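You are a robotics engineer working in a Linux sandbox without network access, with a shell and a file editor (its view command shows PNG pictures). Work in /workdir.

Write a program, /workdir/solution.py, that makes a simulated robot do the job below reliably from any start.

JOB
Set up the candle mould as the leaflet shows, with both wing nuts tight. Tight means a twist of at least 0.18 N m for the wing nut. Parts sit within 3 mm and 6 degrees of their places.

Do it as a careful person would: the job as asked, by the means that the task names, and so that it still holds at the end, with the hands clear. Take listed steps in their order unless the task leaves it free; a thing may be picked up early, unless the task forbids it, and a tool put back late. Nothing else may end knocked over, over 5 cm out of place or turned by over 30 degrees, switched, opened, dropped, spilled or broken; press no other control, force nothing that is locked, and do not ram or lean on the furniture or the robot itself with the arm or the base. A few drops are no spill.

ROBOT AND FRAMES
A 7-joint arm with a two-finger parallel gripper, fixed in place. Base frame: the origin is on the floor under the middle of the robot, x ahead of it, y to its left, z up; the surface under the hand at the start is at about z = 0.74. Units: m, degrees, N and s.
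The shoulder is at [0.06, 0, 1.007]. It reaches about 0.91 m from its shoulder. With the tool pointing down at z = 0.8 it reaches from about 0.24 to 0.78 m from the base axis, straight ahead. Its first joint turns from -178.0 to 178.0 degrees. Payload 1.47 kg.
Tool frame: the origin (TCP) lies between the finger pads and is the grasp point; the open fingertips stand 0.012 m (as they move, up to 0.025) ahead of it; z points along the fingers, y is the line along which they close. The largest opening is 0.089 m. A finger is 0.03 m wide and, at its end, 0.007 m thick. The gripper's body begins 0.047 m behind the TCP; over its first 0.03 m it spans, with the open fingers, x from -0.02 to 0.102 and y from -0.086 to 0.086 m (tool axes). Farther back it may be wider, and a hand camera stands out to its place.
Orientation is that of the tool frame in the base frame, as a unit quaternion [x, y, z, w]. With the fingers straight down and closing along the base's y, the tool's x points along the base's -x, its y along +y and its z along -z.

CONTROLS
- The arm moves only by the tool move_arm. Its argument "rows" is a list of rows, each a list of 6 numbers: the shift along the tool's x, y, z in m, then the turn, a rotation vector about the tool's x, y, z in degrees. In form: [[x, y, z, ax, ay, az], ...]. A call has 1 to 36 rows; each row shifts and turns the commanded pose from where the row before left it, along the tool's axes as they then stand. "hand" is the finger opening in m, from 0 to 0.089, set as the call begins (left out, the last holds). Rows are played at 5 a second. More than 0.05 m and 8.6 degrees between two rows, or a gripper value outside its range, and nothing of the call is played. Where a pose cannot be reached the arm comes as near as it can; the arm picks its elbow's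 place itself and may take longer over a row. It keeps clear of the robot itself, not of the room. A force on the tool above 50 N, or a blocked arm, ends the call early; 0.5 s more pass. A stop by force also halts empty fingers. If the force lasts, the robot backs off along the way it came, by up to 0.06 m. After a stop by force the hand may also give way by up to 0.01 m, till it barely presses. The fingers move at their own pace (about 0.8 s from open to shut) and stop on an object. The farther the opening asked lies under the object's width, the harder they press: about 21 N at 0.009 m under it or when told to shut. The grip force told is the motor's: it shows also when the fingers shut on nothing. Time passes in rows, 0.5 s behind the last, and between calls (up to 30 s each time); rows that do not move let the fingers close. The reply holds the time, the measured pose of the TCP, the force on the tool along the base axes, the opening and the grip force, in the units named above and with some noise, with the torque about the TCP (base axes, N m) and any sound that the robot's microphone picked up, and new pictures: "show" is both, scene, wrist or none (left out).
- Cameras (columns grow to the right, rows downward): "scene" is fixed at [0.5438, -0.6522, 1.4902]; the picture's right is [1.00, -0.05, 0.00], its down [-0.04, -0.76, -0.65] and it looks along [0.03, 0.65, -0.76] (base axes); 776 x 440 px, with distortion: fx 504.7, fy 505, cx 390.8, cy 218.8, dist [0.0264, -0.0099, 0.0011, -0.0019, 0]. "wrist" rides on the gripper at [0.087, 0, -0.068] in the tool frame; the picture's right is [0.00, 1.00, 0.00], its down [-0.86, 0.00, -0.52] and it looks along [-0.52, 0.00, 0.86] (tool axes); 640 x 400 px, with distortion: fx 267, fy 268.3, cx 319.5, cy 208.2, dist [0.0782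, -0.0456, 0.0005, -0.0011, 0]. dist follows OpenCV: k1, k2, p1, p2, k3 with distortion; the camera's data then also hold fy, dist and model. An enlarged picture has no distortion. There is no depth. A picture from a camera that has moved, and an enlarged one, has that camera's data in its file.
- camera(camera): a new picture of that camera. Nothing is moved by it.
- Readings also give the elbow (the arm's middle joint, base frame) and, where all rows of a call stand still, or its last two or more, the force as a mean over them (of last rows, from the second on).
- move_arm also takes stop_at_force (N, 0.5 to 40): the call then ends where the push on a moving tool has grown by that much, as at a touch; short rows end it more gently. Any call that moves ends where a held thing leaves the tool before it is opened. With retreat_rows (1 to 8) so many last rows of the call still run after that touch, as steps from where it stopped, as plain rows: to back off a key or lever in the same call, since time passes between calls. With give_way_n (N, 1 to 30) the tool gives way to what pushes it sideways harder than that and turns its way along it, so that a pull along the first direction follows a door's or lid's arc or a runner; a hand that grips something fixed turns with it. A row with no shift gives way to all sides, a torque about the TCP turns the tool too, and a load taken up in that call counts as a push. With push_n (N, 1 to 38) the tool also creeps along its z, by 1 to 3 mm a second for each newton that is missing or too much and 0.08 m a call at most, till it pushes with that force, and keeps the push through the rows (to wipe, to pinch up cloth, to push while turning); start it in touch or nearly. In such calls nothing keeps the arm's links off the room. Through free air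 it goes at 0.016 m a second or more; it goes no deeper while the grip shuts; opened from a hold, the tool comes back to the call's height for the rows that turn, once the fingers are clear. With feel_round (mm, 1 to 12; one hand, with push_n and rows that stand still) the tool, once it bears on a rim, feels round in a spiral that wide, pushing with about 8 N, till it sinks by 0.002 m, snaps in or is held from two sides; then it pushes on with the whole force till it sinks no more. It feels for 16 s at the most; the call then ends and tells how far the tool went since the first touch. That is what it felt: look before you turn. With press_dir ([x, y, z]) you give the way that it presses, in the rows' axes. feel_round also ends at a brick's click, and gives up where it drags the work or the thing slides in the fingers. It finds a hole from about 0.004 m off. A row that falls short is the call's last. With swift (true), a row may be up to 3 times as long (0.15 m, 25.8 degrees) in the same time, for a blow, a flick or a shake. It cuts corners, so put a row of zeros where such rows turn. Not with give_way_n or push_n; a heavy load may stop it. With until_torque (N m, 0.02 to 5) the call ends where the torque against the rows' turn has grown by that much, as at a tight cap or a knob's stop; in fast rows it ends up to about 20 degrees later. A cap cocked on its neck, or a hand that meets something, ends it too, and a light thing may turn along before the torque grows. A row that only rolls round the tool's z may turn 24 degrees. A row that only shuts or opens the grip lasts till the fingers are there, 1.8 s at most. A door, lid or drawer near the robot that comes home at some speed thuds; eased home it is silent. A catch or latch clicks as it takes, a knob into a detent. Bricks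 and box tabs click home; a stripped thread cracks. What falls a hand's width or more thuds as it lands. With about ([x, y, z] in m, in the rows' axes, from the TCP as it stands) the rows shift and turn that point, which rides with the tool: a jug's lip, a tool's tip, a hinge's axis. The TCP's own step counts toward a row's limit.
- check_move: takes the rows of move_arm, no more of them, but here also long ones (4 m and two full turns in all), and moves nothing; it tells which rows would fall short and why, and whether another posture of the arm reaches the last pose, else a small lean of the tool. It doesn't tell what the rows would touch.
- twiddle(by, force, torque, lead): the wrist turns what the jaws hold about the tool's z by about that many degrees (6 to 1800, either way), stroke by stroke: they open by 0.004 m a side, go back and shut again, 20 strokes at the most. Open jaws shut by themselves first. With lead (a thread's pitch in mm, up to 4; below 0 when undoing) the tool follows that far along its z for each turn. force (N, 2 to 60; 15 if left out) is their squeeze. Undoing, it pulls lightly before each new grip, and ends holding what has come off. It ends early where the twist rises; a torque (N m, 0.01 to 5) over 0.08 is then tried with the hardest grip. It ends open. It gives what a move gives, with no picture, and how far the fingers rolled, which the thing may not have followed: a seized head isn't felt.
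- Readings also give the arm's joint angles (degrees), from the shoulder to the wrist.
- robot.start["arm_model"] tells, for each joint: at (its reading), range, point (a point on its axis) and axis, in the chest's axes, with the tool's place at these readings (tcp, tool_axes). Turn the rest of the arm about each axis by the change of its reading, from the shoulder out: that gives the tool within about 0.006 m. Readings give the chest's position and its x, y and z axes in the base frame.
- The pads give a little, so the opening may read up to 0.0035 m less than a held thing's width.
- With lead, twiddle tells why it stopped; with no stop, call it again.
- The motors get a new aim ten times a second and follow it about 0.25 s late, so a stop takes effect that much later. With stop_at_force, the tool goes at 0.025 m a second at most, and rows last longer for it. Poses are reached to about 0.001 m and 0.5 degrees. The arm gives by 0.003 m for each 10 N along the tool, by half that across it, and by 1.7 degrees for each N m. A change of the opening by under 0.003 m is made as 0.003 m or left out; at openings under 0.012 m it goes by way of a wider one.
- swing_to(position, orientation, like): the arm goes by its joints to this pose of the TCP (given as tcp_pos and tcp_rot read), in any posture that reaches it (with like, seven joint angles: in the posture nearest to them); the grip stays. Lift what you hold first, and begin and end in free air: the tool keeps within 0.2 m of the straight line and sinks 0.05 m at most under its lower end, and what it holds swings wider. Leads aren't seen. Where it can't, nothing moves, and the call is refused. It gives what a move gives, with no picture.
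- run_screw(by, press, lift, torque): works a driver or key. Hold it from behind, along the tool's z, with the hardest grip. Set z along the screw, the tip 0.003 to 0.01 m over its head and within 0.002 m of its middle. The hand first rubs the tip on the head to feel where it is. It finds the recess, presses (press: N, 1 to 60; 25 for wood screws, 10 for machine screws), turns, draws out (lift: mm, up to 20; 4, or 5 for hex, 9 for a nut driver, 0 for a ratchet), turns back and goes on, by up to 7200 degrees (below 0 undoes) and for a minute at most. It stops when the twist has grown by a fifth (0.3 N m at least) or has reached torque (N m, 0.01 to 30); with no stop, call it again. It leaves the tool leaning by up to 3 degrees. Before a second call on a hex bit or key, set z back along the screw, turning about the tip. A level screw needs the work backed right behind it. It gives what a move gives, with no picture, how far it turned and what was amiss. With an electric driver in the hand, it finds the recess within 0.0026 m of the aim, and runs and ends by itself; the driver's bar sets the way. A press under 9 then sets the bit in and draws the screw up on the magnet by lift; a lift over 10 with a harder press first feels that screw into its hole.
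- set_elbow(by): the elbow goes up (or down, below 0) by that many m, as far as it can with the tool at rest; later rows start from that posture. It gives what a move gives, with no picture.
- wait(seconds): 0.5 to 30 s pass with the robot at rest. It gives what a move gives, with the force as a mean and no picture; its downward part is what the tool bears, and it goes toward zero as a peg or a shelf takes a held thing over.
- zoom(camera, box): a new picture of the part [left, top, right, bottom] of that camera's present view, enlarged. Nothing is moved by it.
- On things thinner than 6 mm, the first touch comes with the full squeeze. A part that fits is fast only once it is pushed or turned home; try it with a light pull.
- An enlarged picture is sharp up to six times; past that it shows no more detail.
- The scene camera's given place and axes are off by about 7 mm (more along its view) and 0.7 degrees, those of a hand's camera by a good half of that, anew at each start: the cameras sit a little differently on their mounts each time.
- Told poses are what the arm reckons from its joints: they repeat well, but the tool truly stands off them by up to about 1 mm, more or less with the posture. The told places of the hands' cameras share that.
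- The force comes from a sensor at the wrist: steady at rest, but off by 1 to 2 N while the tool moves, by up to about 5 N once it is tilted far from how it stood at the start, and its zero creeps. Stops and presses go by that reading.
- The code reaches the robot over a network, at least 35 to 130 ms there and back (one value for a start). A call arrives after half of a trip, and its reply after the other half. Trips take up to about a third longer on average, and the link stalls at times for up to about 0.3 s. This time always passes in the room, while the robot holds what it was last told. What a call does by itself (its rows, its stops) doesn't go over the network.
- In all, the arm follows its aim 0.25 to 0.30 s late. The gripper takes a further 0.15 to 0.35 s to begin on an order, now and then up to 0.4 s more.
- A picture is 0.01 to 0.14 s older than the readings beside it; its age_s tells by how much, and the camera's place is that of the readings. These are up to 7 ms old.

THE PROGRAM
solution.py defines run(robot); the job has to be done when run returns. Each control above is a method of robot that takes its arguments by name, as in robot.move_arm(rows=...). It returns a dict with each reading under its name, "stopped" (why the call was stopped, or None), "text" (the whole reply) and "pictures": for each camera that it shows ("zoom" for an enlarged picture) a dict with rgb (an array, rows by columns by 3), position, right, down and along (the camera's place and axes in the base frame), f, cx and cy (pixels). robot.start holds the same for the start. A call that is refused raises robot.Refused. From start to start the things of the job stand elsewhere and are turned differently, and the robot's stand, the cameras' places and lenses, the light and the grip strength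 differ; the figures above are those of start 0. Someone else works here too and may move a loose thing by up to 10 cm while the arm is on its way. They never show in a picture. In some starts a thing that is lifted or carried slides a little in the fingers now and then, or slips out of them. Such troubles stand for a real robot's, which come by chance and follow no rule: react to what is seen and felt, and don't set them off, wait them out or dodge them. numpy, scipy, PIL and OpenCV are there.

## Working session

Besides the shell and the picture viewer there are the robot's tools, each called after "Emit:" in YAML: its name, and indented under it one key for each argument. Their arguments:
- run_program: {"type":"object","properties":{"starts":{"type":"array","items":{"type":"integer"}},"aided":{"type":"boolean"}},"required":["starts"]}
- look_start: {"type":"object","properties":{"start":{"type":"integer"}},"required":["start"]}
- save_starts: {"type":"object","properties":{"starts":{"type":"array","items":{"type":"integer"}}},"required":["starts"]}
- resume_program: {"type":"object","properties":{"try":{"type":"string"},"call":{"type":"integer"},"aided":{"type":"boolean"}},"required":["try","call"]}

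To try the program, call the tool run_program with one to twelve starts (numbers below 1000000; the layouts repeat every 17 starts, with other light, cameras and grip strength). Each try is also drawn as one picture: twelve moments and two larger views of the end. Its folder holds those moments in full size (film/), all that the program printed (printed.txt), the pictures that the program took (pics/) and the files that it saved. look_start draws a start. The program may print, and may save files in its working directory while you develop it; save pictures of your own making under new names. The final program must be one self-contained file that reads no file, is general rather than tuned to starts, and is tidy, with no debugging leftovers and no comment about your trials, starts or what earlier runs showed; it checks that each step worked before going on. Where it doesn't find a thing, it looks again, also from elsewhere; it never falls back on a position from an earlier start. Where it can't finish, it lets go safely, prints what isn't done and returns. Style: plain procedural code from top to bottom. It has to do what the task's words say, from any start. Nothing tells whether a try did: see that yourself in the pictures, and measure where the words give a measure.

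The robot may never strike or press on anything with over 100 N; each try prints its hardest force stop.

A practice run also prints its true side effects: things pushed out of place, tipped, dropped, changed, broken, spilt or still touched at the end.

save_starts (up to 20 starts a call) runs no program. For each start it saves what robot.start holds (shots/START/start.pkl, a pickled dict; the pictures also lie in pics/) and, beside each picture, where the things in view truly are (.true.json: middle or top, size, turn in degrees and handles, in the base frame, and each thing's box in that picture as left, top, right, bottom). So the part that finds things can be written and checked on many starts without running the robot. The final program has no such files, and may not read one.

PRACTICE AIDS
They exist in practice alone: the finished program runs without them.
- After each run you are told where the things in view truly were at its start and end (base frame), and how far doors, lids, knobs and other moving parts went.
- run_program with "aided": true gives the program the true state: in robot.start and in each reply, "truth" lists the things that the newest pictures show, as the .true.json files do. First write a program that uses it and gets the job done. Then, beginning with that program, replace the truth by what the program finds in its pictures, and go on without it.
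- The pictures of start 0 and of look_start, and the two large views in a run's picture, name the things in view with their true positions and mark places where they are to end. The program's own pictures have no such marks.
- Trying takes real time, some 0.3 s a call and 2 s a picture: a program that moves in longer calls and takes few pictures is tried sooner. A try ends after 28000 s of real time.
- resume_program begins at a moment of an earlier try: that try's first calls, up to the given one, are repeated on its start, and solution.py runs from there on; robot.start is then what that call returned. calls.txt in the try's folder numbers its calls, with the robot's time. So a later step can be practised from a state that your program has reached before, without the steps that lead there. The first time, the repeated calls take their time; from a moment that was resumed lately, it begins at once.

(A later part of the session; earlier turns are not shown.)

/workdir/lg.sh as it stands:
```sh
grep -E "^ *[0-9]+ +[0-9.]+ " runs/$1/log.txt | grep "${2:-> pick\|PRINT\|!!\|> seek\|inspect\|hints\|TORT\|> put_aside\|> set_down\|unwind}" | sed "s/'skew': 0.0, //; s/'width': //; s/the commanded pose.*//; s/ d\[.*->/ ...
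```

```bash
cd /workdir && sh lg.sh 029_start157 | cut -c1-150 | sed -n 70,125p; echo; awk '$1>=295 && $1<=328' runs/029_start157/log.txt | cut -c1-230
```

```text
 416  936.1    > seek base
 417  936.1      !! None ['out of reach, approached as far as the arm can: row 1']
 427  962.2      < hints [pic136 pic137 pic138 pic139] base arr = [[589.4  50.8 810.2] [622.9  24.8 739.1] [564.9 -89.2 739.1] [578.9   6.8 739.1]] 
 431  972.5      < inspect base [589.4  50.8 810.2] = True pic141 share 0.81 -> T[589.1  51.5 739. ] tilt0.3 yaw-97.6 TRUE 
 431  972.5  PRINT trying again: the six-sided pin could not be lined up
 431  972.5  > put_aside
 431  972.5    > set_down T[ 401.1 -313.1  750.6] tilt95.2 yaw142.7
 437  984.2  > pick six-sided pin {0.005, 'cost': 0.096, 'total': 0.417}final
 445  996.9  > set_down T[ 437.2 -268.6  750.6] tilt95.2 yaw-43.4
 451 1010.3  > pick six-sided pin {0.005, 'cost': 0.094, 'total': 0.415}final
 459 1023.0  > set_down T[ 401.1 -313.1  750.6] tilt95.2 yaw142.6
 460 1023.0    !! stopped in row 21: the held thing left the tool; 
 460 1028.0  PRINT trying again: the six-sided pin slipped out of the fingers
 460 1028.0    > seek six-sided pin
 468 1046.5      < hints [pic146 pic147 pic148 pic149] six-sided pin arr = [[ 419.8 -280.7  746.7] [ 450.2 -284.   744.1] [ 374.8 -277.2  739.1] [ 470
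 473 1059.4      < inspect six-sided pin [ 419.8 -280.7  746.7] = True pic151 share 0.83 -> T[ 367.5 -275.3  750.8] tilt95.4 yaw174.1 TRUE 
 473 1059.4  > pick six-sided pin {0.005, 'cost': 0.002, 'total': 0.323}final
 481 1074.3  > set_down T[ 437.2 -268.6  750.6] tilt95.2 yaw48.0
 487 1086.0  > unwind
 489 1092.0  > pick six-sided pin {0.005, 'cost': 0.094, 'total': 0.415}final
 496 1106.2  > set_down T[ 401.1 -313.1  750.6] tilt95.2 yaw-126.0
 497 1106.2    !! stopped in row 24: the held thing left the tool; 
 497 1111.7  PRINT trying again: the six-sided pin slipped out of the fingers
 497 1111.7    > seek six-sided pin
 505 1130.9      < hints [pic155 pic156 pic157 pic158] six-sided pin arr = [[ 423.1 -263.4  747. ] [ 447.5 -262.9  739.2] [ 376.4 -269.5  739.1] [ 474
 509 1142.5      < inspect six-sided pin [ 423.1 -263.4  747. ] = True pic160 share 0.79 -> T[ 370.9 -270.   750.8] tilt95.1 yaw-174.6 TRUE 
 509 1142.5  > pick six-sided pin {0.005, 'cost': 0.006, 'total': 0.327}final
 517 1157.5  > set_down T[ 437.2 -268.6  750.6] tilt95.2 yaw48.0
 523 1169.7  > unwind
 525 1175.7  > pick six-sided pin {0.005, 'cost': 0.094, 'total': 0.415}final
 532 1190.0  > set_down T[ 401.1 -313.1  750.6] tilt95.2 yaw-126.0
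 538 1203.3  > pick six-sided pin {0.005, 'cost': 0.094, 'total': 0.415}final
 545 1213.9  > set_down T[ 437.2 -268.6  750.6] tilt95.2 yaw48.0
 551 1227.1  > pick six-sided pin {0.005, 'cost': 0.094, 'total': 0.415}final
 558 1237.7  > set_down T[ 401.1 -313.1  750.6] tilt95.2 yaw-126.0
 564 1251.3  > pick six-sided pin {0.005, 'cost': 0.094, 'total': 0.415}final
 571 1260.0    !! stopped in row 7: the held thing left the tool; 
 571 1261.9  PRINT trying again: the six-sided pin slipped out of the fingers
 571 1261.9    > seek six-sided pin
 579 1281.4      < hints [pic170 pic171 pic172 pic173] six-sided pin arr = [[ 435.3 -268.3  748. ] [ 452.4 -244.6  745.4] [ 408.6 -309.9  739.1] [ 466
 588 1308.6      < inspect six-sided pin [ 435.3 -268.3  748. ] = True pic177 share 0.74 -> T[ 404.1 -310.6  750.5] tilt95.1 yaw-126.4 TRUE 
 588 1308.6  > unwind
 590 1315.2  > pick six-sided pin {0.005, 'cost': 0.093, 'total': 0.414}final
 597 1328.8  > set_down T[ 437.2 -268.6  750.6] tilt95.2 yaw48.0
 603 1341.9  > pick six-sided pin {0.005, 'cost': 0.094, 'total': 0.415}final
 610 1352.8  > set_down T[ 401.1 -313.1  750.6] tilt95.2 yaw-126.0
 617 1367.1  > pick six-sided pin {0.005, 'cost': 0.094, 'total': 0.415}final
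 624 1378.0  > set_down T[ 437.2 -268.6  750.6] tilt95.2 yaw48.0
 630 1391.3  > pick six-sided pin {0.005, 'cost': 0.094, 'total': 0.415}final
 637 1402.1  > set_down T[ 401.1 -313.1  750.6] tilt95.2 yaw-126.0
 643 1415.2  > pick six-sided pin {0.005, 'cost': 0.094, 'total': 0.415}final
 650 1426.1  > set_down T[ 437.2 -268.6  750.6] tilt95.2 yaw48.0
 656 1439.5  > pick six-sided pin {0.005, 'cost': 0.094, 'total': 0.415}final
 663 1450.4  > set_down T[ 401.1 -313.1  750.6] tilt95.2 yaw-126.0
 664 1450.4    !! stopped in row 23: the held thing left the tool; 
 664 1455.9  PRINT trying again: the six-sided pin slipped out of the fingers

 295  650.1  refresh square seal pic91 share 0.00 d[0. 0. 0.] r[ 0.  0. -0.] T[605.1  50.6 755. ] tilt0.2 yaw0.1
 295  650.1  refresh square tube pic91 share 0.81 d[ 0.1 -0.3 -0.7] r[ 0.1 -0.1  0.1] T[605.2  50.3 770.3] tilt0.1 yaw90.2
 295  650.1  refresh square tube pic91 share 0.82 d[ 0.  -0.1 -0. ] r[-0. -0.  0.] T[605.3  50.3 770.2] tilt0.1 yaw90.2
 295  650.1  < look_over square tube = True [0.0004 -0.0008 0.1243]
 295  650.1  > pick six-sided tube {'width': 0.046, 'cost': 0.084, 'total': 1.293}final>seat
 296  655.8    < travel T[747.5 174.8 862.3] tilt170.0 yaw3.4 = None z861.9 err[ 0.4  0.2 -0.3] F[0.6, -0.1, -0.5] w0.062 g0.0 J[37, 53, -38, 66, 32, 60, -3]
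 297  655.8    refresh six-sided tube pic92 share 0.84 d[-0.1 -0.3 -0. ] r[ 0.   0.  -0.9] T[747.7 174.5 739.1] tilt0.0 yaw2.5
 297  655.8    refresh six-sided tube pic92 share 0.83 d[ 0.  0. -0.] r[-0.  0. -0.] T[747.7 174.5 739.1] tilt0.0 yaw2.5
 299  659.1    < sink 0.0300 6 0.0050 [   0.    0. 1000.] = False z812.4 err[0.1 0.1 0.2] F[0.7, 0.1, -0.6] w0.062 g0.1 J[37, 56, -36, 69, 34, 54, -4]
 300  660.8    < set_hand 0.0340 = None z812.5 err[ 0.2 -0.2  0.3] F[0.6, 0.4, -0.2] w0.0459 g27.3 J[37, 56, -36, 69, 34, 54, -4]
 301  662.8  < pick = True 
 301  662.8  > insert six-sided tube T[ 0.  0. 16.] tilt0.0 yaw180.0
 302  662.8    elbow {'by': 0.02935185858390498} [27.0, 49.8, -19.3, 69.2, 15.6, 53.4, 4.6] [0.2962, 0.101, 1.1579]
 303  668.6    < travel T[606.  -18.  885.2] tilt169.7 yaw-89.8 = None z885.3 err[0.1 0.6 0.1] F[0.6, -0.1, -1.4] w0.0459 g27.7 J[41, 26, -45, 105, 9, 55, 83]
 304  668.6    < measure_load pic93 = True pic93 share 0.80 d[ 0.  -0.   0.1] r[ 0. -0.  0.] T[604.9 -22.6 791.8] tilt0.6 yaw-89.9 held [-11.9   0.4  92.9] vs plan [ 0.6  0.4 20.8] [ 0.  -0.1  0.1]
 304  668.6    refresh six-sided seal pic93 share 0.36 d[ 0.1 -0.1  0. ] r[ 0. -0. -0.] T[605.3 -18.2 754.8] tilt0.5 yaw89.9
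 304  668.6    > seek base
 306  673.2      elbow {'by': 0.022243735833666227} [22.0, 15.5, -22.7, 95.4, -4.5, 70.7, 91.4] [0.1829, 0.0281, 1.2762]
 307  678.2      < travel T[582.8  48.2 972.5] tilt170.0 yaw5.3 = None z972.5 err[ 0.1 -0.2  0. ] F[0.3, -0.2, -1.2] w0.0459 g27.9 J[17, 3, -12, 115, 1, 51, 0]
 309  683.5      < travel T[593.5 -90.  921.1] tilt135.0 yaw85.3 = None z926.0 err[0. 0. 0.] F[-5.0, 10.2, 11.3] w0.0459 g27.6 J[-6, 30, -25, 92, 52, 89, -132]
 312  692.9      < travel T[568.1 186.  921.1] tilt135.0 yaw-74.7 = None z909.1 err[-0. -0.  0.] F[0.6, -0.3, -1.1] w0.0459 g28.2 J[46, 30, -12, 93, -37, 78, 124]
 314  696.5      < travel T[486.5 148.9 908.2] tilt130.0 yaw-39.7 = None z907.4 err[-0.2 -0.7 -0.7] F[0.3, -0.8, -1.8] w0.0459 g27.1 J[48, -1, -10, 139, -67, 54, 125]
 315  696.5      < hints [pic94 pic95 pic96 pic97] base arr = [[604.8  50.1 810.1] [587.1 142.2 739.1] [603.1 -21.8 739.1] [591.1 -51.8 739.1]] 
 316  701.9      < travel T[ 587.1   48.4 1049.5] tilt170.0 yaw5.2 = None z1049.5 err[-0.3 -0.4 -0. ] F[0.7, 0.0, -1.2] w0.0459 g27.6 J[42, 1, -37, 104, 1, 63, 0]
 318  705.1      < travel T[ 529.5  -13.7 1029. ] tilt150.0 yaw40.2 = None z1028.8 err[-0.5 -0.8 -0.2] F[0.2, 0.2, -1.5] w0.0459 g27.6 J[51, -28, -54, 132, -4, 43, -42]
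 320  705.1      elbow {'by': 0.03543812452104688} [30.0, -19.8, -36.4, 131.6, 13.8, 44.5, -55.3] [0.0238, -0.057, 1.2969]
 321  713.5      < travel T[564.9 196.6 996. ] tilt135.0 yaw-74.8 = None z995.9 err[ 0.5  0.2 -0.1] F[0.5, -0.7, -2.1] w0.0459 g27.8 J[30, 24, 9, 86, -43, 91, 123]
 322  713.5      refresh base pic100 share 0.61 d[-0.  -0.   0.6] r[-0.1  0.1 -0. ] T[604.7  50.7 739.7] tilt0.1 yaw-89.9
 322  713.5      < inspect base [604.8  50.1 810.1] = True pic100 share 0.61 d[-0.  -0.   0.6] r[-0.1  0.1 -0. ] T[604.7  50.7 739.7] tilt0.1 yaw-89.9 -> T[604.7  50.7 739.7] tilt0.1 yaw-89.9 TRUE 
 323  718.7    < travel T[606.4 -12.7 906.1] tilt169.6 yaw-89.8 = None z908.4 err[-0.  0.  0.] F[-3.3, -3.0, 3.9] w0.0459 g28.2 J[7, 18, -5, 103, -10, 59, 98]
 324  718.7    < measure_load pic101 = False pic101 share 0.13 d[-0.1 -0.6  0.2] r[-0.4 -0.1  0.3] T[603.8 -22.6 811.4] tilt1.9 yaw-89.4 held [-11.9   0.4  92.9] vs plan [ 0.6  0.4 20.8] [ 0.  -0.1  0.1]
 326  722.6    < measure_load pic102 = False pic102 share 0.11 d[-0.2  0.3 -0.2] r[0.2 0.2 0.2] T[603.5 -19.6 810.6] tilt1.6 yaw-89.7 held [-11.9   0.4  92.9] vs plan [ 0.6  0.4 20.8] [ 0.  -0.1  0.1]
 326  722.6  PRINT trying again: the six-sided tube could not be lined up
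 326  722.6  > insert six-sided tube T[ 0.  0. 16.] tilt0.0 yaw0.0
 327  722.6    !! stopped in row 16: the held thing left the tool; the commanded pose is now the measured one ['stopped in row 16: the held thing left the tool; the commanded pose is now the measured one']
 327  729.1  PRINT trying again: the six-sided tube slipped out of the fingers
 327  729.1  > recover six-sided tube
 327  729.1    > seek six-sided tube
```

View /workdir/runs/029_start157/film.png

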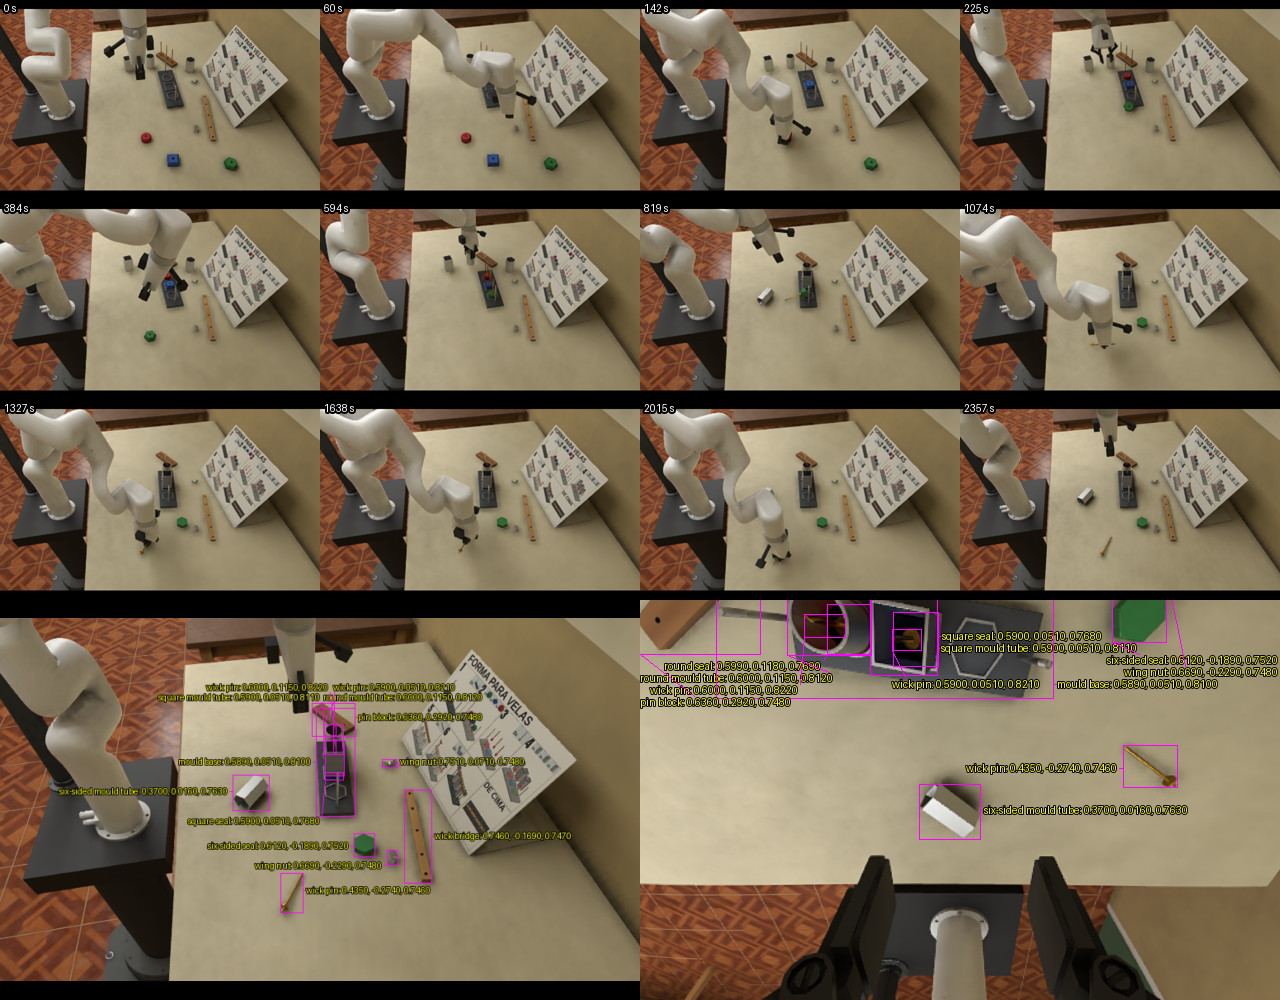

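```bash
cd /workdir; sed -n 95,101p runs/029_start157/calls.txt | cut -c1-300; grep -l "seek base" runs/*/log.txt
```

```text
95 199.3 s move_arm
96 201.3 s move_arm
97 203.5 s move_arm
98 205.6 s move_arm
99 209.1 s move_arm
100 212.2 s move_arm
101 212.3 s zoom
runs/027_start142/log.txt
runs/029_start157/log.txt
```

```bash
cd /workdir && sh lg.sh 029_start161 "> pick\|PRINT\|!!\|> seek\|> put_aside\|> set_down\|unwind" 130 | head -75
```

```text
  25   40.0  > seek first nut [pic1 pic2 pic3 pic4]
  29   60.8  > seek second nut [pic1 pic2 pic3 pic4]
  33   71.0  > pick round seal {0.046, 'cost': 0.0, 'total': 4.857}final>seat
  82  151.1  PRINT trying again: the round seal did not go in
 124  204.2  PRINT trying again: the round seal did not go in
 124  204.2  > put_aside
 124  204.2    > set_down T[ 432.1 -270.4  739.4] tilt0.0 yaw-21.3
 130  218.1  > pick round seal {0.046, 'cost': 0.001, 'total': 4.809}final>seat
 154  261.3  > pick square seal {0.046, 'cost': 0.622, 'total': 5.282}final>seat
 157  267.3    > seek square seal
 170  291.4  > pick six-sided seal {0.046, 'cost': 1.082, 'total': 5.45}final>seat
 193  329.3  > pick square seal {0.046, 'cost': 6.836, 'total': 11.187}final>seat
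 218  367.4  > pick square pin {0.005, 'cost': 0.004, 'total': 0.004}final>seat
 236  396.9  > pick round pin {0.005, 'cost': 0.0, 'total': 0.009}final>seat
 253  424.2  > pick six-sided pin {0.005, 'cost': 0.003, 'total': 0.01}final>seat
 270  452.9  > pick six-sided tube {0.046, 'cost': 0.021, 'total': 1.104}final>seat
 287  485.6  > pick round tube {0.046, 'cost': 0.084, 'total': 1.214}final>seat
 303  521.9  > pick square tube {0.046, 'cost': 0.713, 'total': 2.079}final>seat
 319  553.2  > pick bridge {0.02, 'cost': 1.499, 'total': 1.665}move
 326  567.3  > set_down T[401.8 307.8 739.4] tilt0.0 yaw-78.9
 332  581.3  > pick bridge {0.02, 'cost': 0.019, 'total': 5.181}final>seat
 348  611.3  > pick first nut {0.04, 'cost': 1.139, 'total': 1.305}move
 355  628.4  > set_down T[395.3 315.1 747.4] tilt90.0 yaw42.0
 361  639.4  > pick first nut {0.04, 'cost': 1.754, 'total': 6.047}final>seat
 363  641.6  > pick second nut {0.04, 'cost': 3.906, 'total': 5.895}move
 370  655.8  > set_down T[512.  -86.1 747.4] tilt90.0 yaw-12.0
 376  669.0  > pick second nut {0.04, 'cost': 0.347, 'total': 4.473}final>seat
 379  677.0  > pick second nut {0.04, 'cost': 1.509, 'total': 6.278}final>seat
 401  713.5  > pick first nut {0.04, 'cost': 10.883, 'total': 15.151}final>seat
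 410  730.8    !! stopped in row 4: the held thing left the tool; 
 410  731.9  PRINT trying again: the first nut slipped out of the fingers
 410  731.9    > seek first nut
 422  761.9  > pick first nut {0.04, 'cost': 0.05, 'total': 0.847}move
 429  775.0  > set_down T[408.4 300.5 747.4] tilt90.0 yaw-138.0
 435  788.0  > pick first nut {0.04, 'cost': 0.347, 'total': 4.65}final>seat
 437  794.2  > pick first nut {0.04, 'cost': 10.661, 'total': 14.911}final>seat
 444  802.3    !! stopped in row 3: the held thing left the tool; 
 444  803.2  PRINT trying again: the first nut slipped out of the fingers
 444  803.2    > seek first nut
 450  813.8      !! None ['out of reach, approached as far as the arm can: row 28 (row 28: joint 1 at its end (1 is at the shoulde
 450  820.0      > unwind
 452  825.8  PRINT trying again: the arm was stopped on its way: out of reach, approached as far as the arm can
 452  825.8    > seek first nut
 464  882.9  > pick first nut {0.04, 'cost': 3.254, 'total': 3.399}move
 471  899.7  > set_down T[395.3 315.1 747.4] tilt90.0 yaw42.0
 478  913.5  > pick first nut {0.04, 'cost': 11.236, 'total': 16.555}final>seat
 484  924.4    !! stopped in row 2: the held thing left the tool; 
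 486  929.1  > pick first nut {0.04, 'cost': 10.495, 'total': 14.756}final>seat
 488  930.5    > seek first nut
 502  962.7  > unwind
 504  969.5  > pick first nut {0.04, 'cost': 0.89, 'total': 2.171}move
 506  974.4  > pick first nut {0.021, 'cost': 4.993, 'total': 5.306}spare
 508  979.2  > pick first nut {0.04, 'cost': 1.335, 'total': 2.132}move
 515  991.9  > set_down T[408.4 300.5 747.4] tilt90.0 yaw-138.0
 521 1005.2  > pick first nut {0.04, 'cost': 0.347, 'total': 4.633}final>seat
 523 1011.4  > pick first nut {0.04, 'cost': 10.513, 'total': 14.77}final>seat
 530 1019.5    !! stopped in row 3: the held thing left the tool; 
 530 1020.4  PRINT trying again: the first nut slipped out of the fingers
 530 1020.4    > seek first nut
 542 1078.1  > pick first nut {0.04, 'cost': 0.094, 'total': 0.236}move
 549 1090.6  > set_down T[395.3 315.1 747.4] tilt90.0 yaw42.0
 555 1103.3  > pick first nut {0.04, 'cost': 11.394, 'total': 16.66}final>seat
 563 1113.3    !! stopped in row 4: the held thing left the tool; 
 563 1114.5  PRINT trying again: the first nut slipped out of the fingers
 563 1114.5    > seek first nut
 575 1145.0  > unwind
 577 1151.8  > pick first nut {0.04, 'cost': 0.137, 'total': 0.934}move
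 584 1166.2  > set_down T[395.3 315.1 747.4] tilt90.0 yaw42.0
 590 1175.0  > pick first nut {0.04, 'cost': 0.347, 'total': 4.604}final>seat
 592 1181.2  > pick first nut {0.04, 'cost': 10.988, 'total': 15.248}final>seat
 598 1187.7    !! stopped in row 2: the held thing left the tool; 
 600 1192.2    > seek first nut
 612 1222.2  > pick first nut {0.04, 'cost': 0.915, 'total': 2.196}move
 615 1231.3  > pick first nut {0.015, 'cost': 3.332, 'total': 3.709}spare
 623 1245.7  > set_down T[394.7 312.7 751.7] tilt117.8 yaw53.3
```

```bash
cd /workdir && awk '$1>=33 && $1<=68' runs/029_start161/log.txt | cut -c1-215; echo ...; awk '$1>=130 && $1<=153' runs/029_start161/log.txt | cut -c1-215
```

```text
  33   71.0    refresh second nut pic16 share 0.84 d[-0.1  0.1  0.1] r[1.5 1.3 0.1] T[569.7   1.6 747.5] tilt88.2 yaw-114.5
  33   71.0    < inspect second nut [554.   -6.  739.4] = True pic16 share 0.84 d[-0.1  0.1  0.1] r[1.5 1.3 0.1] T[569.7   1.6 747.5] tilt88.2 yaw-114.5 -> T[569.7   1.6 747.5] tilt88.2 yaw-114.5 TRUE 
  33   71.0  > pick round seal {'width': 0.046, 'cost': 0.0, 'total': 4.857}final>seat
  34   83.3    < travel T[688.5 -64.5 815.3] tilt180.0 yaw-13.4 = None z814.9 err[ 0.3  0.2 -0.4] F[0.3, 0.0, -0.4] w0.0623 g0.1 J[24, 49, -42, 82, 35, 62, -11]
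  35   83.3    refresh round seal pic17 share 0.82 d[-0.9 -0.5  0.1] r[0.  0.1 0.8] T[687.6 -65.  739.5] tilt0.1 yaw2.4
  35   83.3    refresh round seal pic17 share 0.82 d[ 0.  -0.   0.1] r[ 0.   0.1 -0.1] T[687.6 -65.  739.6] tilt0.2 yaw2.4
  37   86.5    < sink 0.0300 6 0.0050 [   0.    0. 1000.] = False z765.4 err[-0.  -0.3 -0. ] F[0.5, -0.2, -0.2] w0.0623 g0.1 J[23, 54, -41, 83, 39, 57, -13]
  38   88.7    < set_hand 0.0340 = None z765.8 err[-0.  -0.2  0.4] F[-0.8, 0.5, 2.5] w0.0421 g25.8 J[23, 54, -41, 83, 39, 57, -13]
  39   90.7  < pick = True 
  39   90.7  > insert round seal T[-68.   0.  15.] tilt0.0 yaw170.0
  40   90.7    elbow {'by': 0.039583752618661754} [8.2, 44.2, -18.8, 84.4, 16.2, 54.3, -2.0] [0.2999, 0.0171, 1.1829]
  41   96.9    < travel T[604.6 268.4 818.9] tilt179.8 yaw65.3 = None z817.8 err[ 0.1  0.3 -0.9] F[0.3, 0.0, -0.6] w0.0421 g26.5 J[25, 35, 1, 92, -1, 52, -38]
  42   96.9    < measure_load pic18 = True pic18 share 0.59 d[0.3 0.6 0.3] r[ 0.5 -0.3 -0.3] T[605.6 269.8 792.5] tilt0.6 yaw78.5 held [ 1.5  0.2 25.3] vs plan [ 1.5  0.2 -0.6] [0.1 0.7 0.4]
  42   96.9    refresh base pic18 share 0.79 d[ 0.2 -0.2  0.1] r[-0. -0.  0.] T[604.9 200.2 739.5] tilt0.0 yaw-89.9
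  44   98.8    < measure_load pic19 = True pic19 share 0.60 d[0.1 0.2 0.1] r[ 0.2 -0.1  0.2] T[604.3 268.  771.7] tilt0.2 yaw79.3 held [ 1.5 -0.1 25.4] vs plan [ 1.5 -0.1 -0.5] [0.1 0.9 0.1]
  44   98.8    refresh base pic19 share 0.80 d[-0.1 -0.1 -0.1] r[-0. -0.  0.] T[604.8 200.1 739.4] tilt0.0 yaw-89.9
  46  102.8    < sink 0.0112 4 0.0015 = True z785.1 err[ 0.4 -0.1  0. ] F[0.5, -0.1, -0.1] w0.0421 g25.6 J[25, 38, 1, 92, -1, 48, -38]
  49  105.0    < measure_load pic20 = True pic20 share 0.61 d[0.1 0.2 0.1] r[ 0.2 -0.1 -0. ] T[605.3 269.1 772.6] tilt0.3 yaw78.7 held [ 2.   0.1 25.3] vs plan [ 2.   0.1 -0.6] [0.1 0.8 0.2]
  49  105.0    refresh base pic20 share 0.79 d[ 0.1  0.1 -0. ] r[-0. -0.  0.] T[604.8 200.2 739.4] tilt0.0 yaw-89.9
  51  109.5    < sink 0.0112 4 0.0015 = True z784.9 err[ 0.7 -0.2  0. ] F[0.7, -0.1, 0.0] w0.0421 g26.1 J[25, 38, 1, 92, -1, 48, -37]
  54  111.7    < measure_load pic21 = True pic21 share 0.56 d[0.4 1.3 0.8] r[ 0.9 -0.1  0.2] T[604.4 267.9 772.3] tilt0.1 yaw78.9 held [ 1.6  0.3 25.6] vs plan [ 1.6  0.3 -0.3] [0.  0.7 0.6]
  54  111.7    refresh base pic21 share 0.80 d[ 0.  -0.1  0. ] r[ 0.  0. -0.] T[604.8 200.1 739.4] tilt0.0 yaw-89.9
  56  115.9    < sink 0.0112 4 0.0015 = True z785.2 err[0.5 0.4 0. ] F[0.8, -0.3, 0.0] w0.0421 g25.8 J[25, 39, 1, 92, -1, 48, -38]
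  59  118.1    < measure_load pic22 = True pic22 share 0.57 d[0.1 0.2 0.1] r[ 0.2 -0.2 -0.1] T[604.7 269.1 772.6] tilt0.1 yaw78.9 held [ 2.   0.1 25.4] vs plan [ 2.   0.1 -0.5] [-0.   0.8  0.6]
  59  118.1    refresh base pic22 share 0.80 d[ 0.  0. -0.] r[ 0. -0. -0.] T[604.8 200.1 739.4] tilt0.0 yaw-89.9
  61  122.5    < sink 0.0112 4 0.0015 = True z785.1 err[0.6 0.4 0. ] F[0.7, 0.0, 0.2] w0.0421 g26.9 J[25, 38, 1, 92, -1, 48, -38]
  64  124.8    < measure_load pic23 = True pic23 share 0.56 d[0.1 0.1 0.1] r[ 0.1 -0.1  0. ] T[604.7 268.7 772.8] tilt0.1 yaw78.8 held [ 1.9  0.1 25.2] vs plan [ 1.9  0.1 -0.7] [0.1 0.8 0.6]
  64  124.8    refresh base pic23 share 0.80 d[-0. -0.  0.] r[-0. -0.  0.] T[604.8 200.1 739.4] tilt0.0 yaw-89.9
  66  128.9    < sink 0.0112 4 0.0015 = True z785.1 err[ 0.5 -0.2  0. ] F[0.5, -0.2, 0.0] w0.0421 g26.4 J[24, 39, 1, 92, -2, 49, -38]
...
 130  218.1  > pick round seal {'width': 0.046, 'cost': 0.001, 'total': 4.809}final>seat
 131  225.1    < travel T[ 431.4 -270.3  815.3] tilt180.0 yaw-21.3 = None z815.0 err[ 0.3 -0.  -0.3] F[0.2, -0.5, -0.4] w0.0623 g0.0 J[-13, 12, -23, 129, 8, 38, -20]
 132  225.1    refresh round seal pic37 share 0.81 d[-0.5  0.9  0.1] r[ 0.   0.1 -1. ] T[ 430.9 -269.3  739.5] tilt0.1 yaw-22.3
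 132  225.1    refresh round seal pic37 share 0.81 d[0. 0. 0.] r[ 0.   0.1 -2.4] T[ 430.9 -269.3  739.5] tilt0.1 yaw-24.7
 134  228.3    < sink 0.0300 6 0.0050 [   0.    0. 1000.] = False z765.6 err[-0.4  0.4  0.3] F[0.2, -0.8, -0.3] w0.0623 g0.1 J[-14, 19, -20, 130, 13, 31, -24]
 135  230.4    < set_hand 0.0340 = None z766.4 err[-0.5  0.2  1.1] F[-0.2, -0.2, 2.6] w0.0428 g26.4 J[-14, 19, -20, 130, 13, 31, -24]
 136  232.4  < pick = True 
 136  232.4  > insert round seal T[-68.   0.  15.] tilt0.0 yaw150.0
 137  239.8    < travel T[604.4 267.5 819.4] tilt179.9 yaw59.8 = None z819.4 err[-0.1 -0.4  0. ] F[0.2, -0.6, -0.9] w0.0428 g26.3 J[20, 35, 7, 92, -5, 52, -30]
 138  239.8    < measure_load pic38 = True pic38 share 0.64 d[-0.1 -0.2 -0.1] r[-0.2  0.1 -0.1] T[604.4 267.2 792.6] tilt0.7 yaw60.0 held [ 0.1  0.1 26.8] vs plan [0.1 0.1 0.9] [-0.2 -0.7 -0.2]
 138  239.8    refresh base pic38 share 0.77 d[-0.1 -0.  -0.1] r[ 0.   0.  -0.1] T[604.8 200.1 739.2] tilt0.0 yaw-89.9
 140  241.7    < measure_load pic39 = True pic39 share 0.69 d[-0. -0. -0.] r[-0.   0.   0.1] T[604.2 267.6 772.8] tilt0.1 yaw60.0 held [ 0.   0.1 26.5] vs plan [0.  0.1 0.6] [-0.2 -0.6 -0.2]
 140  241.7    refresh base pic39 share 0.80 d[-0.  -0.2  0.2] r[ 0. -0.  0.] T[604.8 199.9 739.4] tilt0.0 yaw-89.9
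 142  246.0    < sink 0.0112 4 0.0015 = True z784.8 err[0.5 0.5 0. ] F[0.8, -0.3, -0.2] w0.0428 g26.8 J[21, 38, 5, 93, -4, 47, -31]
 143  246.0    < measure_load pic40 = True pic40 share 0.69 d[0.1 0.1 0.1] r[ 0.1 -0.1 -0. ] T[605.4 268.8 758.3] tilt0.2 yaw60.0 held [ 0.5  0.1 26.5] vs plan [0.5 0.1 0.6] [-0.3 -0.3 -0.2]
 144  248.4    < set_hand 0.0620 = None z784.8 err[0.5 0.5 0. ] F[0.3, -0.6, -0.4] w0.0616 g0.0 J[21, 38, 5, 93, -4, 47, -31]
 146  249.8  refresh base pic41 share 0.80 d[ 0.1  0.  -0. ] r[ 0. -0.  0.] T[604.9 200.  739.4] tilt0.0 yaw-89.9
 146  249.8  refresh round seal pic41 share 0.73 d[0.6 0.6 0.2] r[ 0.1 -0.2 -0.1] T[605.4 268.6 758.5] tilt0.2 yaw60.1
 146  249.8  refresh round seal pic41 share 0.73 d[0.  0.1 0.1] r[ 0.1 -0.1 -0.2] T[605.4 268.6 758.6] tilt0.3 yaw59.9
 146  249.8  < look_over round seal = True [0.0010 0.0042 0.2746]
 146  249.8  > press round seal 22
 148  253.0    < travel T[605.4 268.6 848. ] tilt180.0 yaw79.9 = None z847.7 err[ 0.5 -0.2 -0.2] F[0.1, -0.5, -0.5] w0.0 g22.8 J[18, 33, 9, 90, -6, 56, -49]
 150  256.2    < sink 0.0200 4 0.0030 = True z805.8 err[ 0.1 -0.1  0. ] F[0.1, -0.5, -0.5] w0.0 g22.6 J[18, 37, 9, 92, -7, 51, -49]
```

```bash
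cd /workdir && awk '($1>=355 && $1<=363) || ($1>=370 && $1<=381) ||($1>=401 && $1<=410)||($1>=429 && $1<=444)' runs/029_start161/log.txt | cut -c1-215
```

```text
 355  628.4  < pick = True 
 355  628.4  > set_down T[395.3 315.1 747.4] tilt90.0 yaw42.0
 356  632.5    < travel T[400.8 308.6 790.9] tilt170.1 yaw-47.9 = None z791.1 err[-0.6  0.2  0.2] F[0.5, -0.6, -1.0] w0.04 g28.2 J[18, 16, 20, 131, 8, 34, 78]
 357  632.5    < measure_load pic103 = True pic103 share 0.87 d[ 0.2 -0.2  0.4] r[1.5 0.8 0.2] T[394.3 315.8 772.9] tilt92.9 yaw41.5 held [-5.6 -0.1 19.5] vs plan [ 0.2 -0.1 -1.1] [ 0.3 -2.6  0.4]
 359  636.6    < sink 0.0400 3 = True z766.5 err[-0.4  0.4  0. ] F[0.3, -0.6, -0.3] w0.04 g27.2 J[22, 19, 17, 130, 3, 31, 83]
 360  638.0    < set_hand 0.0505 = None z766.4 err[-0.4  0.4 -0.1] F[0.3, -0.5, -0.7] w0.0504 g0.0 J[22, 19, 17, 130, 2, 31, 83]
 361  639.4  > pick first nut {'width': 0.04, 'cost': 1.754, 'total': 6.047}final>seat
 362  641.6    < travel T[404.6 304.7 817.7] tilt150.0 yaw-48.0 = None z817.8 err[0.3 0.6 0.1] F[0.8, -0.9, -0.3] w0.0504 g0.0 J[8, 17, 22, 125, 30, 49, 55]
 363  641.6    refresh first nut pic104 share 0.86 d[-1.8 -1.9  0. ] r[ 10.  -10.8  -0.4] T[393.1 313.6 747.4] tilt90.2 yaw41.6
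 363  641.6    refresh first nut pic104 share 0.86 d[0. 0. 0.] r[ 0.1 -0.  -0.1] T[393.1 313.6 747.4] tilt90.3 yaw41.5
 363  641.6  < pick = False 
 363  641.6  > pick second nut {'width': 0.04, 'cost': 3.906, 'total': 5.895}move
 370  655.8  < pick = True 
 370  655.8  > set_down T[512.  -86.1 747.4] tilt90.0 yaw-12.0
 371  662.1    < travel T[ 508.6 -103.2  792.6] tilt139.1 yaw77.2 = None z792.7 err[-0.1  0.3  0.1] F[1.2, -1.3, -0.6] w0.04 g27.8 J[-95, 63, 71, 121, -26, 50, -87]
 372  662.1    < measure_load pic106 = True pic106 share 0.86 d[0. 0. 0.] r[ 0.   0.1 -0. ] T[512.  -85.6 771.6] tilt90.3 yaw-12.0 held [-0.5  0.1 27.4] vs plan [-0.8  0.1  0.4] [-0.4 -0.6 -0.3]
 374  666.0    < sink 0.0400 3 = True z768.2 err[ 0.5 -0.2  0. ] F[0.9, -1.1, 0.3] w0.04 g27.7 J[-93, 65, 68, 121, -28, 47, -88]
 375  667.6    < set_hand 0.0505 = None z768.2 err[ 0.5 -0.2  0. ] F[1.0, -1.1, -0.2] w0.0504 g0.1 J[-93, 65, 68, 121, -28, 47, -88]
 376  669.0  > pick second nut {'width': 0.04, 'cost': 0.347, 'total': 4.473}final>seat
 377  669.0    elbow {'by': 0.13639835569529724} [-56.0, 23.7, 28.8, 121.1, 33.7, 55.9, -129.6] [0.1701, -0.118, 1.257]
 378  677.0    < travel T[509.8 -98.7 817.1] tilt160.0 yaw-102.0 = None z817.3 err[-0.1 -0.8  0.2] F[0.6, -0.7, -0.5] w0.0504 g0.0 J[-24, 14, 4, 126, 27, 45, 61]
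 379  677.0    refresh second nut pic107 share 0.80 d[2.4 0.3 0.1] r[ 3.3 13.6 -0.5] T[514.9 -85.9 747.5] tilt90.4 yaw-12.5
 379  677.0    refresh second nut pic107 share 0.82 d[-0.1  0.1 -0.1] r[0.  2.1 1. ] T[514.8 -85.8 747.4] tilt89.9 yaw-11.6
 379  677.0  < pick = False 
 379  677.0  > pick second nut {'width': 0.04, 'cost': 1.509, 'total': 6.278}final>seat
 380  679.1    < travel T[513.8 -91.7 814.5] tilt177.0 yaw-101.6 = None z814.7 err[ 0.2 -0.7  0.2] F[0.0, -0.2, -0.9] w0.0504 g0.0 J[-13, 12, 0, 128, 4, 39, 85]
 381  679.1    refresh second nut pic108 share 0.81 d[-0.2 -0.5  0.1] r[0.6 0.2 0.1] T[514.5 -86.3 747.5] tilt90.5 yaw-11.3
 381  679.1    refresh second nut pic108 share 0.81 d[-0. -0.  0.] r[-0. -0. -0.] T[514.5 -86.3 747.5] tilt90.4 yaw-11.3
 401  713.5  refresh base pic113 share 0.83 d[ 0.3 -0.   0.2] r[ 0.  -0.  -0.1] T[604.4 200.8 739.6] tilt0.1 yaw-89.8
 401  713.5  refresh second nut pic113 share 0.67 d[-0.2 -0.4 -0.3] r[ 0.1  0.3 -1. ] T[604.8  81.4 871.2] tilt0.4 yaw164.2
 401  713.5  refresh second nut pic113 share 0.67 d[-0.  -0.1  0.1] r[-0.   0.  -0.1] T[604.8  81.3 871.3] tilt0.4 yaw164.0
 401  713.5  < look_over second nut = True [0.0005 0.0007 0.3194]
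 401  713.5  > pick first nut {'width': 0.04, 'cost': 10.883, 'total': 15.151}final>seat
 403  715.3    elbow {'by': 0.06508525038850264} [-33.3, 41.3, 17.3, 94.0, 66.4, 97.1, -133.2] [0.2619, -0.1141, 1.194]
 404  724.3    < travel T[401.5 303.8 817.3] tilt159.7 yaw-48.2 = None z817.1 err[-0.3  0.2 -0.2] F[0.7, -0.4, -0.7] w0.0504 g0.1 J[13, 13, 21, 129, 23, 42, 65]
 405  724.3    refresh first nut pic114 share 0.89 d[0.2 0.2 0.1] r[ 0.2 -0.3 -0.2] T[393.2 313.8 747.5] tilt90.2 yaw41.3
 405  724.3    refresh first nut pic114 share 0.89 d[ 0. -0.  0.] r[-0.1  0.  -0. ] T[393.3 313.8 747.5] tilt90.1 yaw41.3
 407  727.3    < sink 0.0260 6 0.0050 [   0.    0. 1000.] = False z771.1 err[ 0.2  0.4 -0.3] F[0.5, -0.5, -0.7] w0.0504 g0.0 J[14, 20, 20, 129, 23, 35, 63]
 408  729.2    < sink 0.0100 2.5000 0.0010 [   0.    0. 1000.] = True z766.7 err[0.2 0.5 0. ] F[0.4, -0.3, -0.1] w0.0508 g0.7 J[14, 21, 20, 129, 23, 34, 63]
 409  730.8    < set_hand 0.0280 = None z770.5 err[1.8 1.  3.8] F[-0.7, -2.2, 7.3] w0.0374 g23.0 J[14, 20, 20, 129, 22, 35, 63]
 410  730.8    !! stopped in row 4: the held thing left the tool; the commanded pose is now the measured one ['stopped in row 4: the held thing left the tool; the commanded pose is now the measured one']
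 410  731.9  PRINT trying again: the first nut slipped out of the fingers
 410  731.9  > recover first nut
 410  731.9    > seek first nut
 429  775.0  < pick = True 
 429  775.0  > set_down T[408.4 300.5 747.4] tilt90.0 yaw-138.0
 430  780.9    < travel T[401.4 308.3 793.1] tilt149.8 yaw-48.0 = None z793.3 err[ 0.4 -0.1  0.1] F[0.8, -0.7, -0.6] w0.04 g28.0 J[73, 27, -46, 122, 58, 62, 37]
 431  780.9    < measure_load pic122 = True pic122 share 0.76 d[-0.   0.1 -0.1] r[0.1 0.4 0.1] T[408.2 300.9 772.4] tilt90.0 yaw-137.9 held [18.8  0.2 13.3] vs plan [-0.6  0.2  0.2] [-0.4  0.1  0. ]
 433  785.0    < sink 0.0400 3 = True z768.7 err[ 0.1 -0.3  0. ] F[0.8, -0.7, 0.1] w0.04 g27.9 J[71, 31, -43, 122, 61, 61, 34]
 434  786.6    < set_hand 0.0505 = None z768.7 err[-0.  -0.2  0. ] F[0.8, -0.4, -0.2] w0.0504 g0.1 J[71, 31, -43, 122, 61, 61, 34]
 435  788.0  > pick first nut {'width': 0.04, 'cost': 0.347, 'total': 4.65}final>seat
 436  794.2    < travel T[399.9 309.7 817.1] tilt160.0 yaw132.0 = None z816.9 err[ 0.1 -0.3 -0.2] F[-0.5, 0.7, -1.1] w0.0504 g0.1 J[86, 17, -37, 128, -13, 41, -71]
 437  794.2    refresh first nut pic123 share 0.79 d[-1.5 -2.3  0.2] r[ 10.  -11.7  -0.6] T[407.  297.8 747.6] tilt90.3 yaw-138.5
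 437  794.2    refresh first nut pic123 share 0.81 d[0.  0.1 0. ] r[ 1.1 -0.9  0.7] T[407.1 298.  747.6] tilt90.1 yaw-137.9
 437  794.2  < pick = False 
 437  794.2  > pick first nut {'width': 0.04, 'cost': 10.661, 'total': 14.911}final>seat
 438  795.8    < travel T[398.3 307.3 817.3] tilt159.9 yaw131.9 = None z816.8 err[ 0.  -0.  -0.4] F[-0.5, 0.7, -1.0] w0.0504 g0.0 J[87, 16, -38, 129, -15, 40, -70]
 439  795.8    refresh first nut pic124 share 0.81 d[-0.   0.3 -0. ] r[ 0.   0.2 -0.1] T[407.  298.2 747.6] tilt89.9 yaw-138.0
 439  795.8    refresh first nut pic124 share 0.81 d[-0.  0.  0.] r[ 0.  -0.1  0. ] T[407.  298.2 747.6] tilt89.9 yaw-137.9
 441  798.8    < sink 0.0260 6 0.0050 [   0.    0. 1000.] = False z770.8 err[-0.2 -0.2 -0.5] F[-0.5, 0.9, -0.9] w0.0504 g0.0 J[86, 23, -36, 130, -10, 33, -71]
 442  800.7    < sink 0.0100 2.5000 0.0010 [   0.    0. 1000.] = True z766.8 err[-0.3  0.1  0. ] F[-0.5, 0.9, -0.5] w0.0504 g0.5 J[85, 24, -36, 130, -10, 32, -71]
 443  802.3    < set_hand 0.0280 = None z769.4 err[-0.2  0.8  2.6] F[-2.3, -0.6, 5.7] w0.0382 g24.7 J[85, 24, -36, 129, -10, 33, -71]
 444  802.3    !! stopped in row 3: the held thing left the tool; the commanded pose is now the measured one ['stopped in row 3: the held thing left the tool; the commanded pose is now the measured one']
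 444  803.2  PRINT trying again: the first nut slipped out of the fingers
 444  803.2  > recover first nut
 444  803.2    > seek first nut
```

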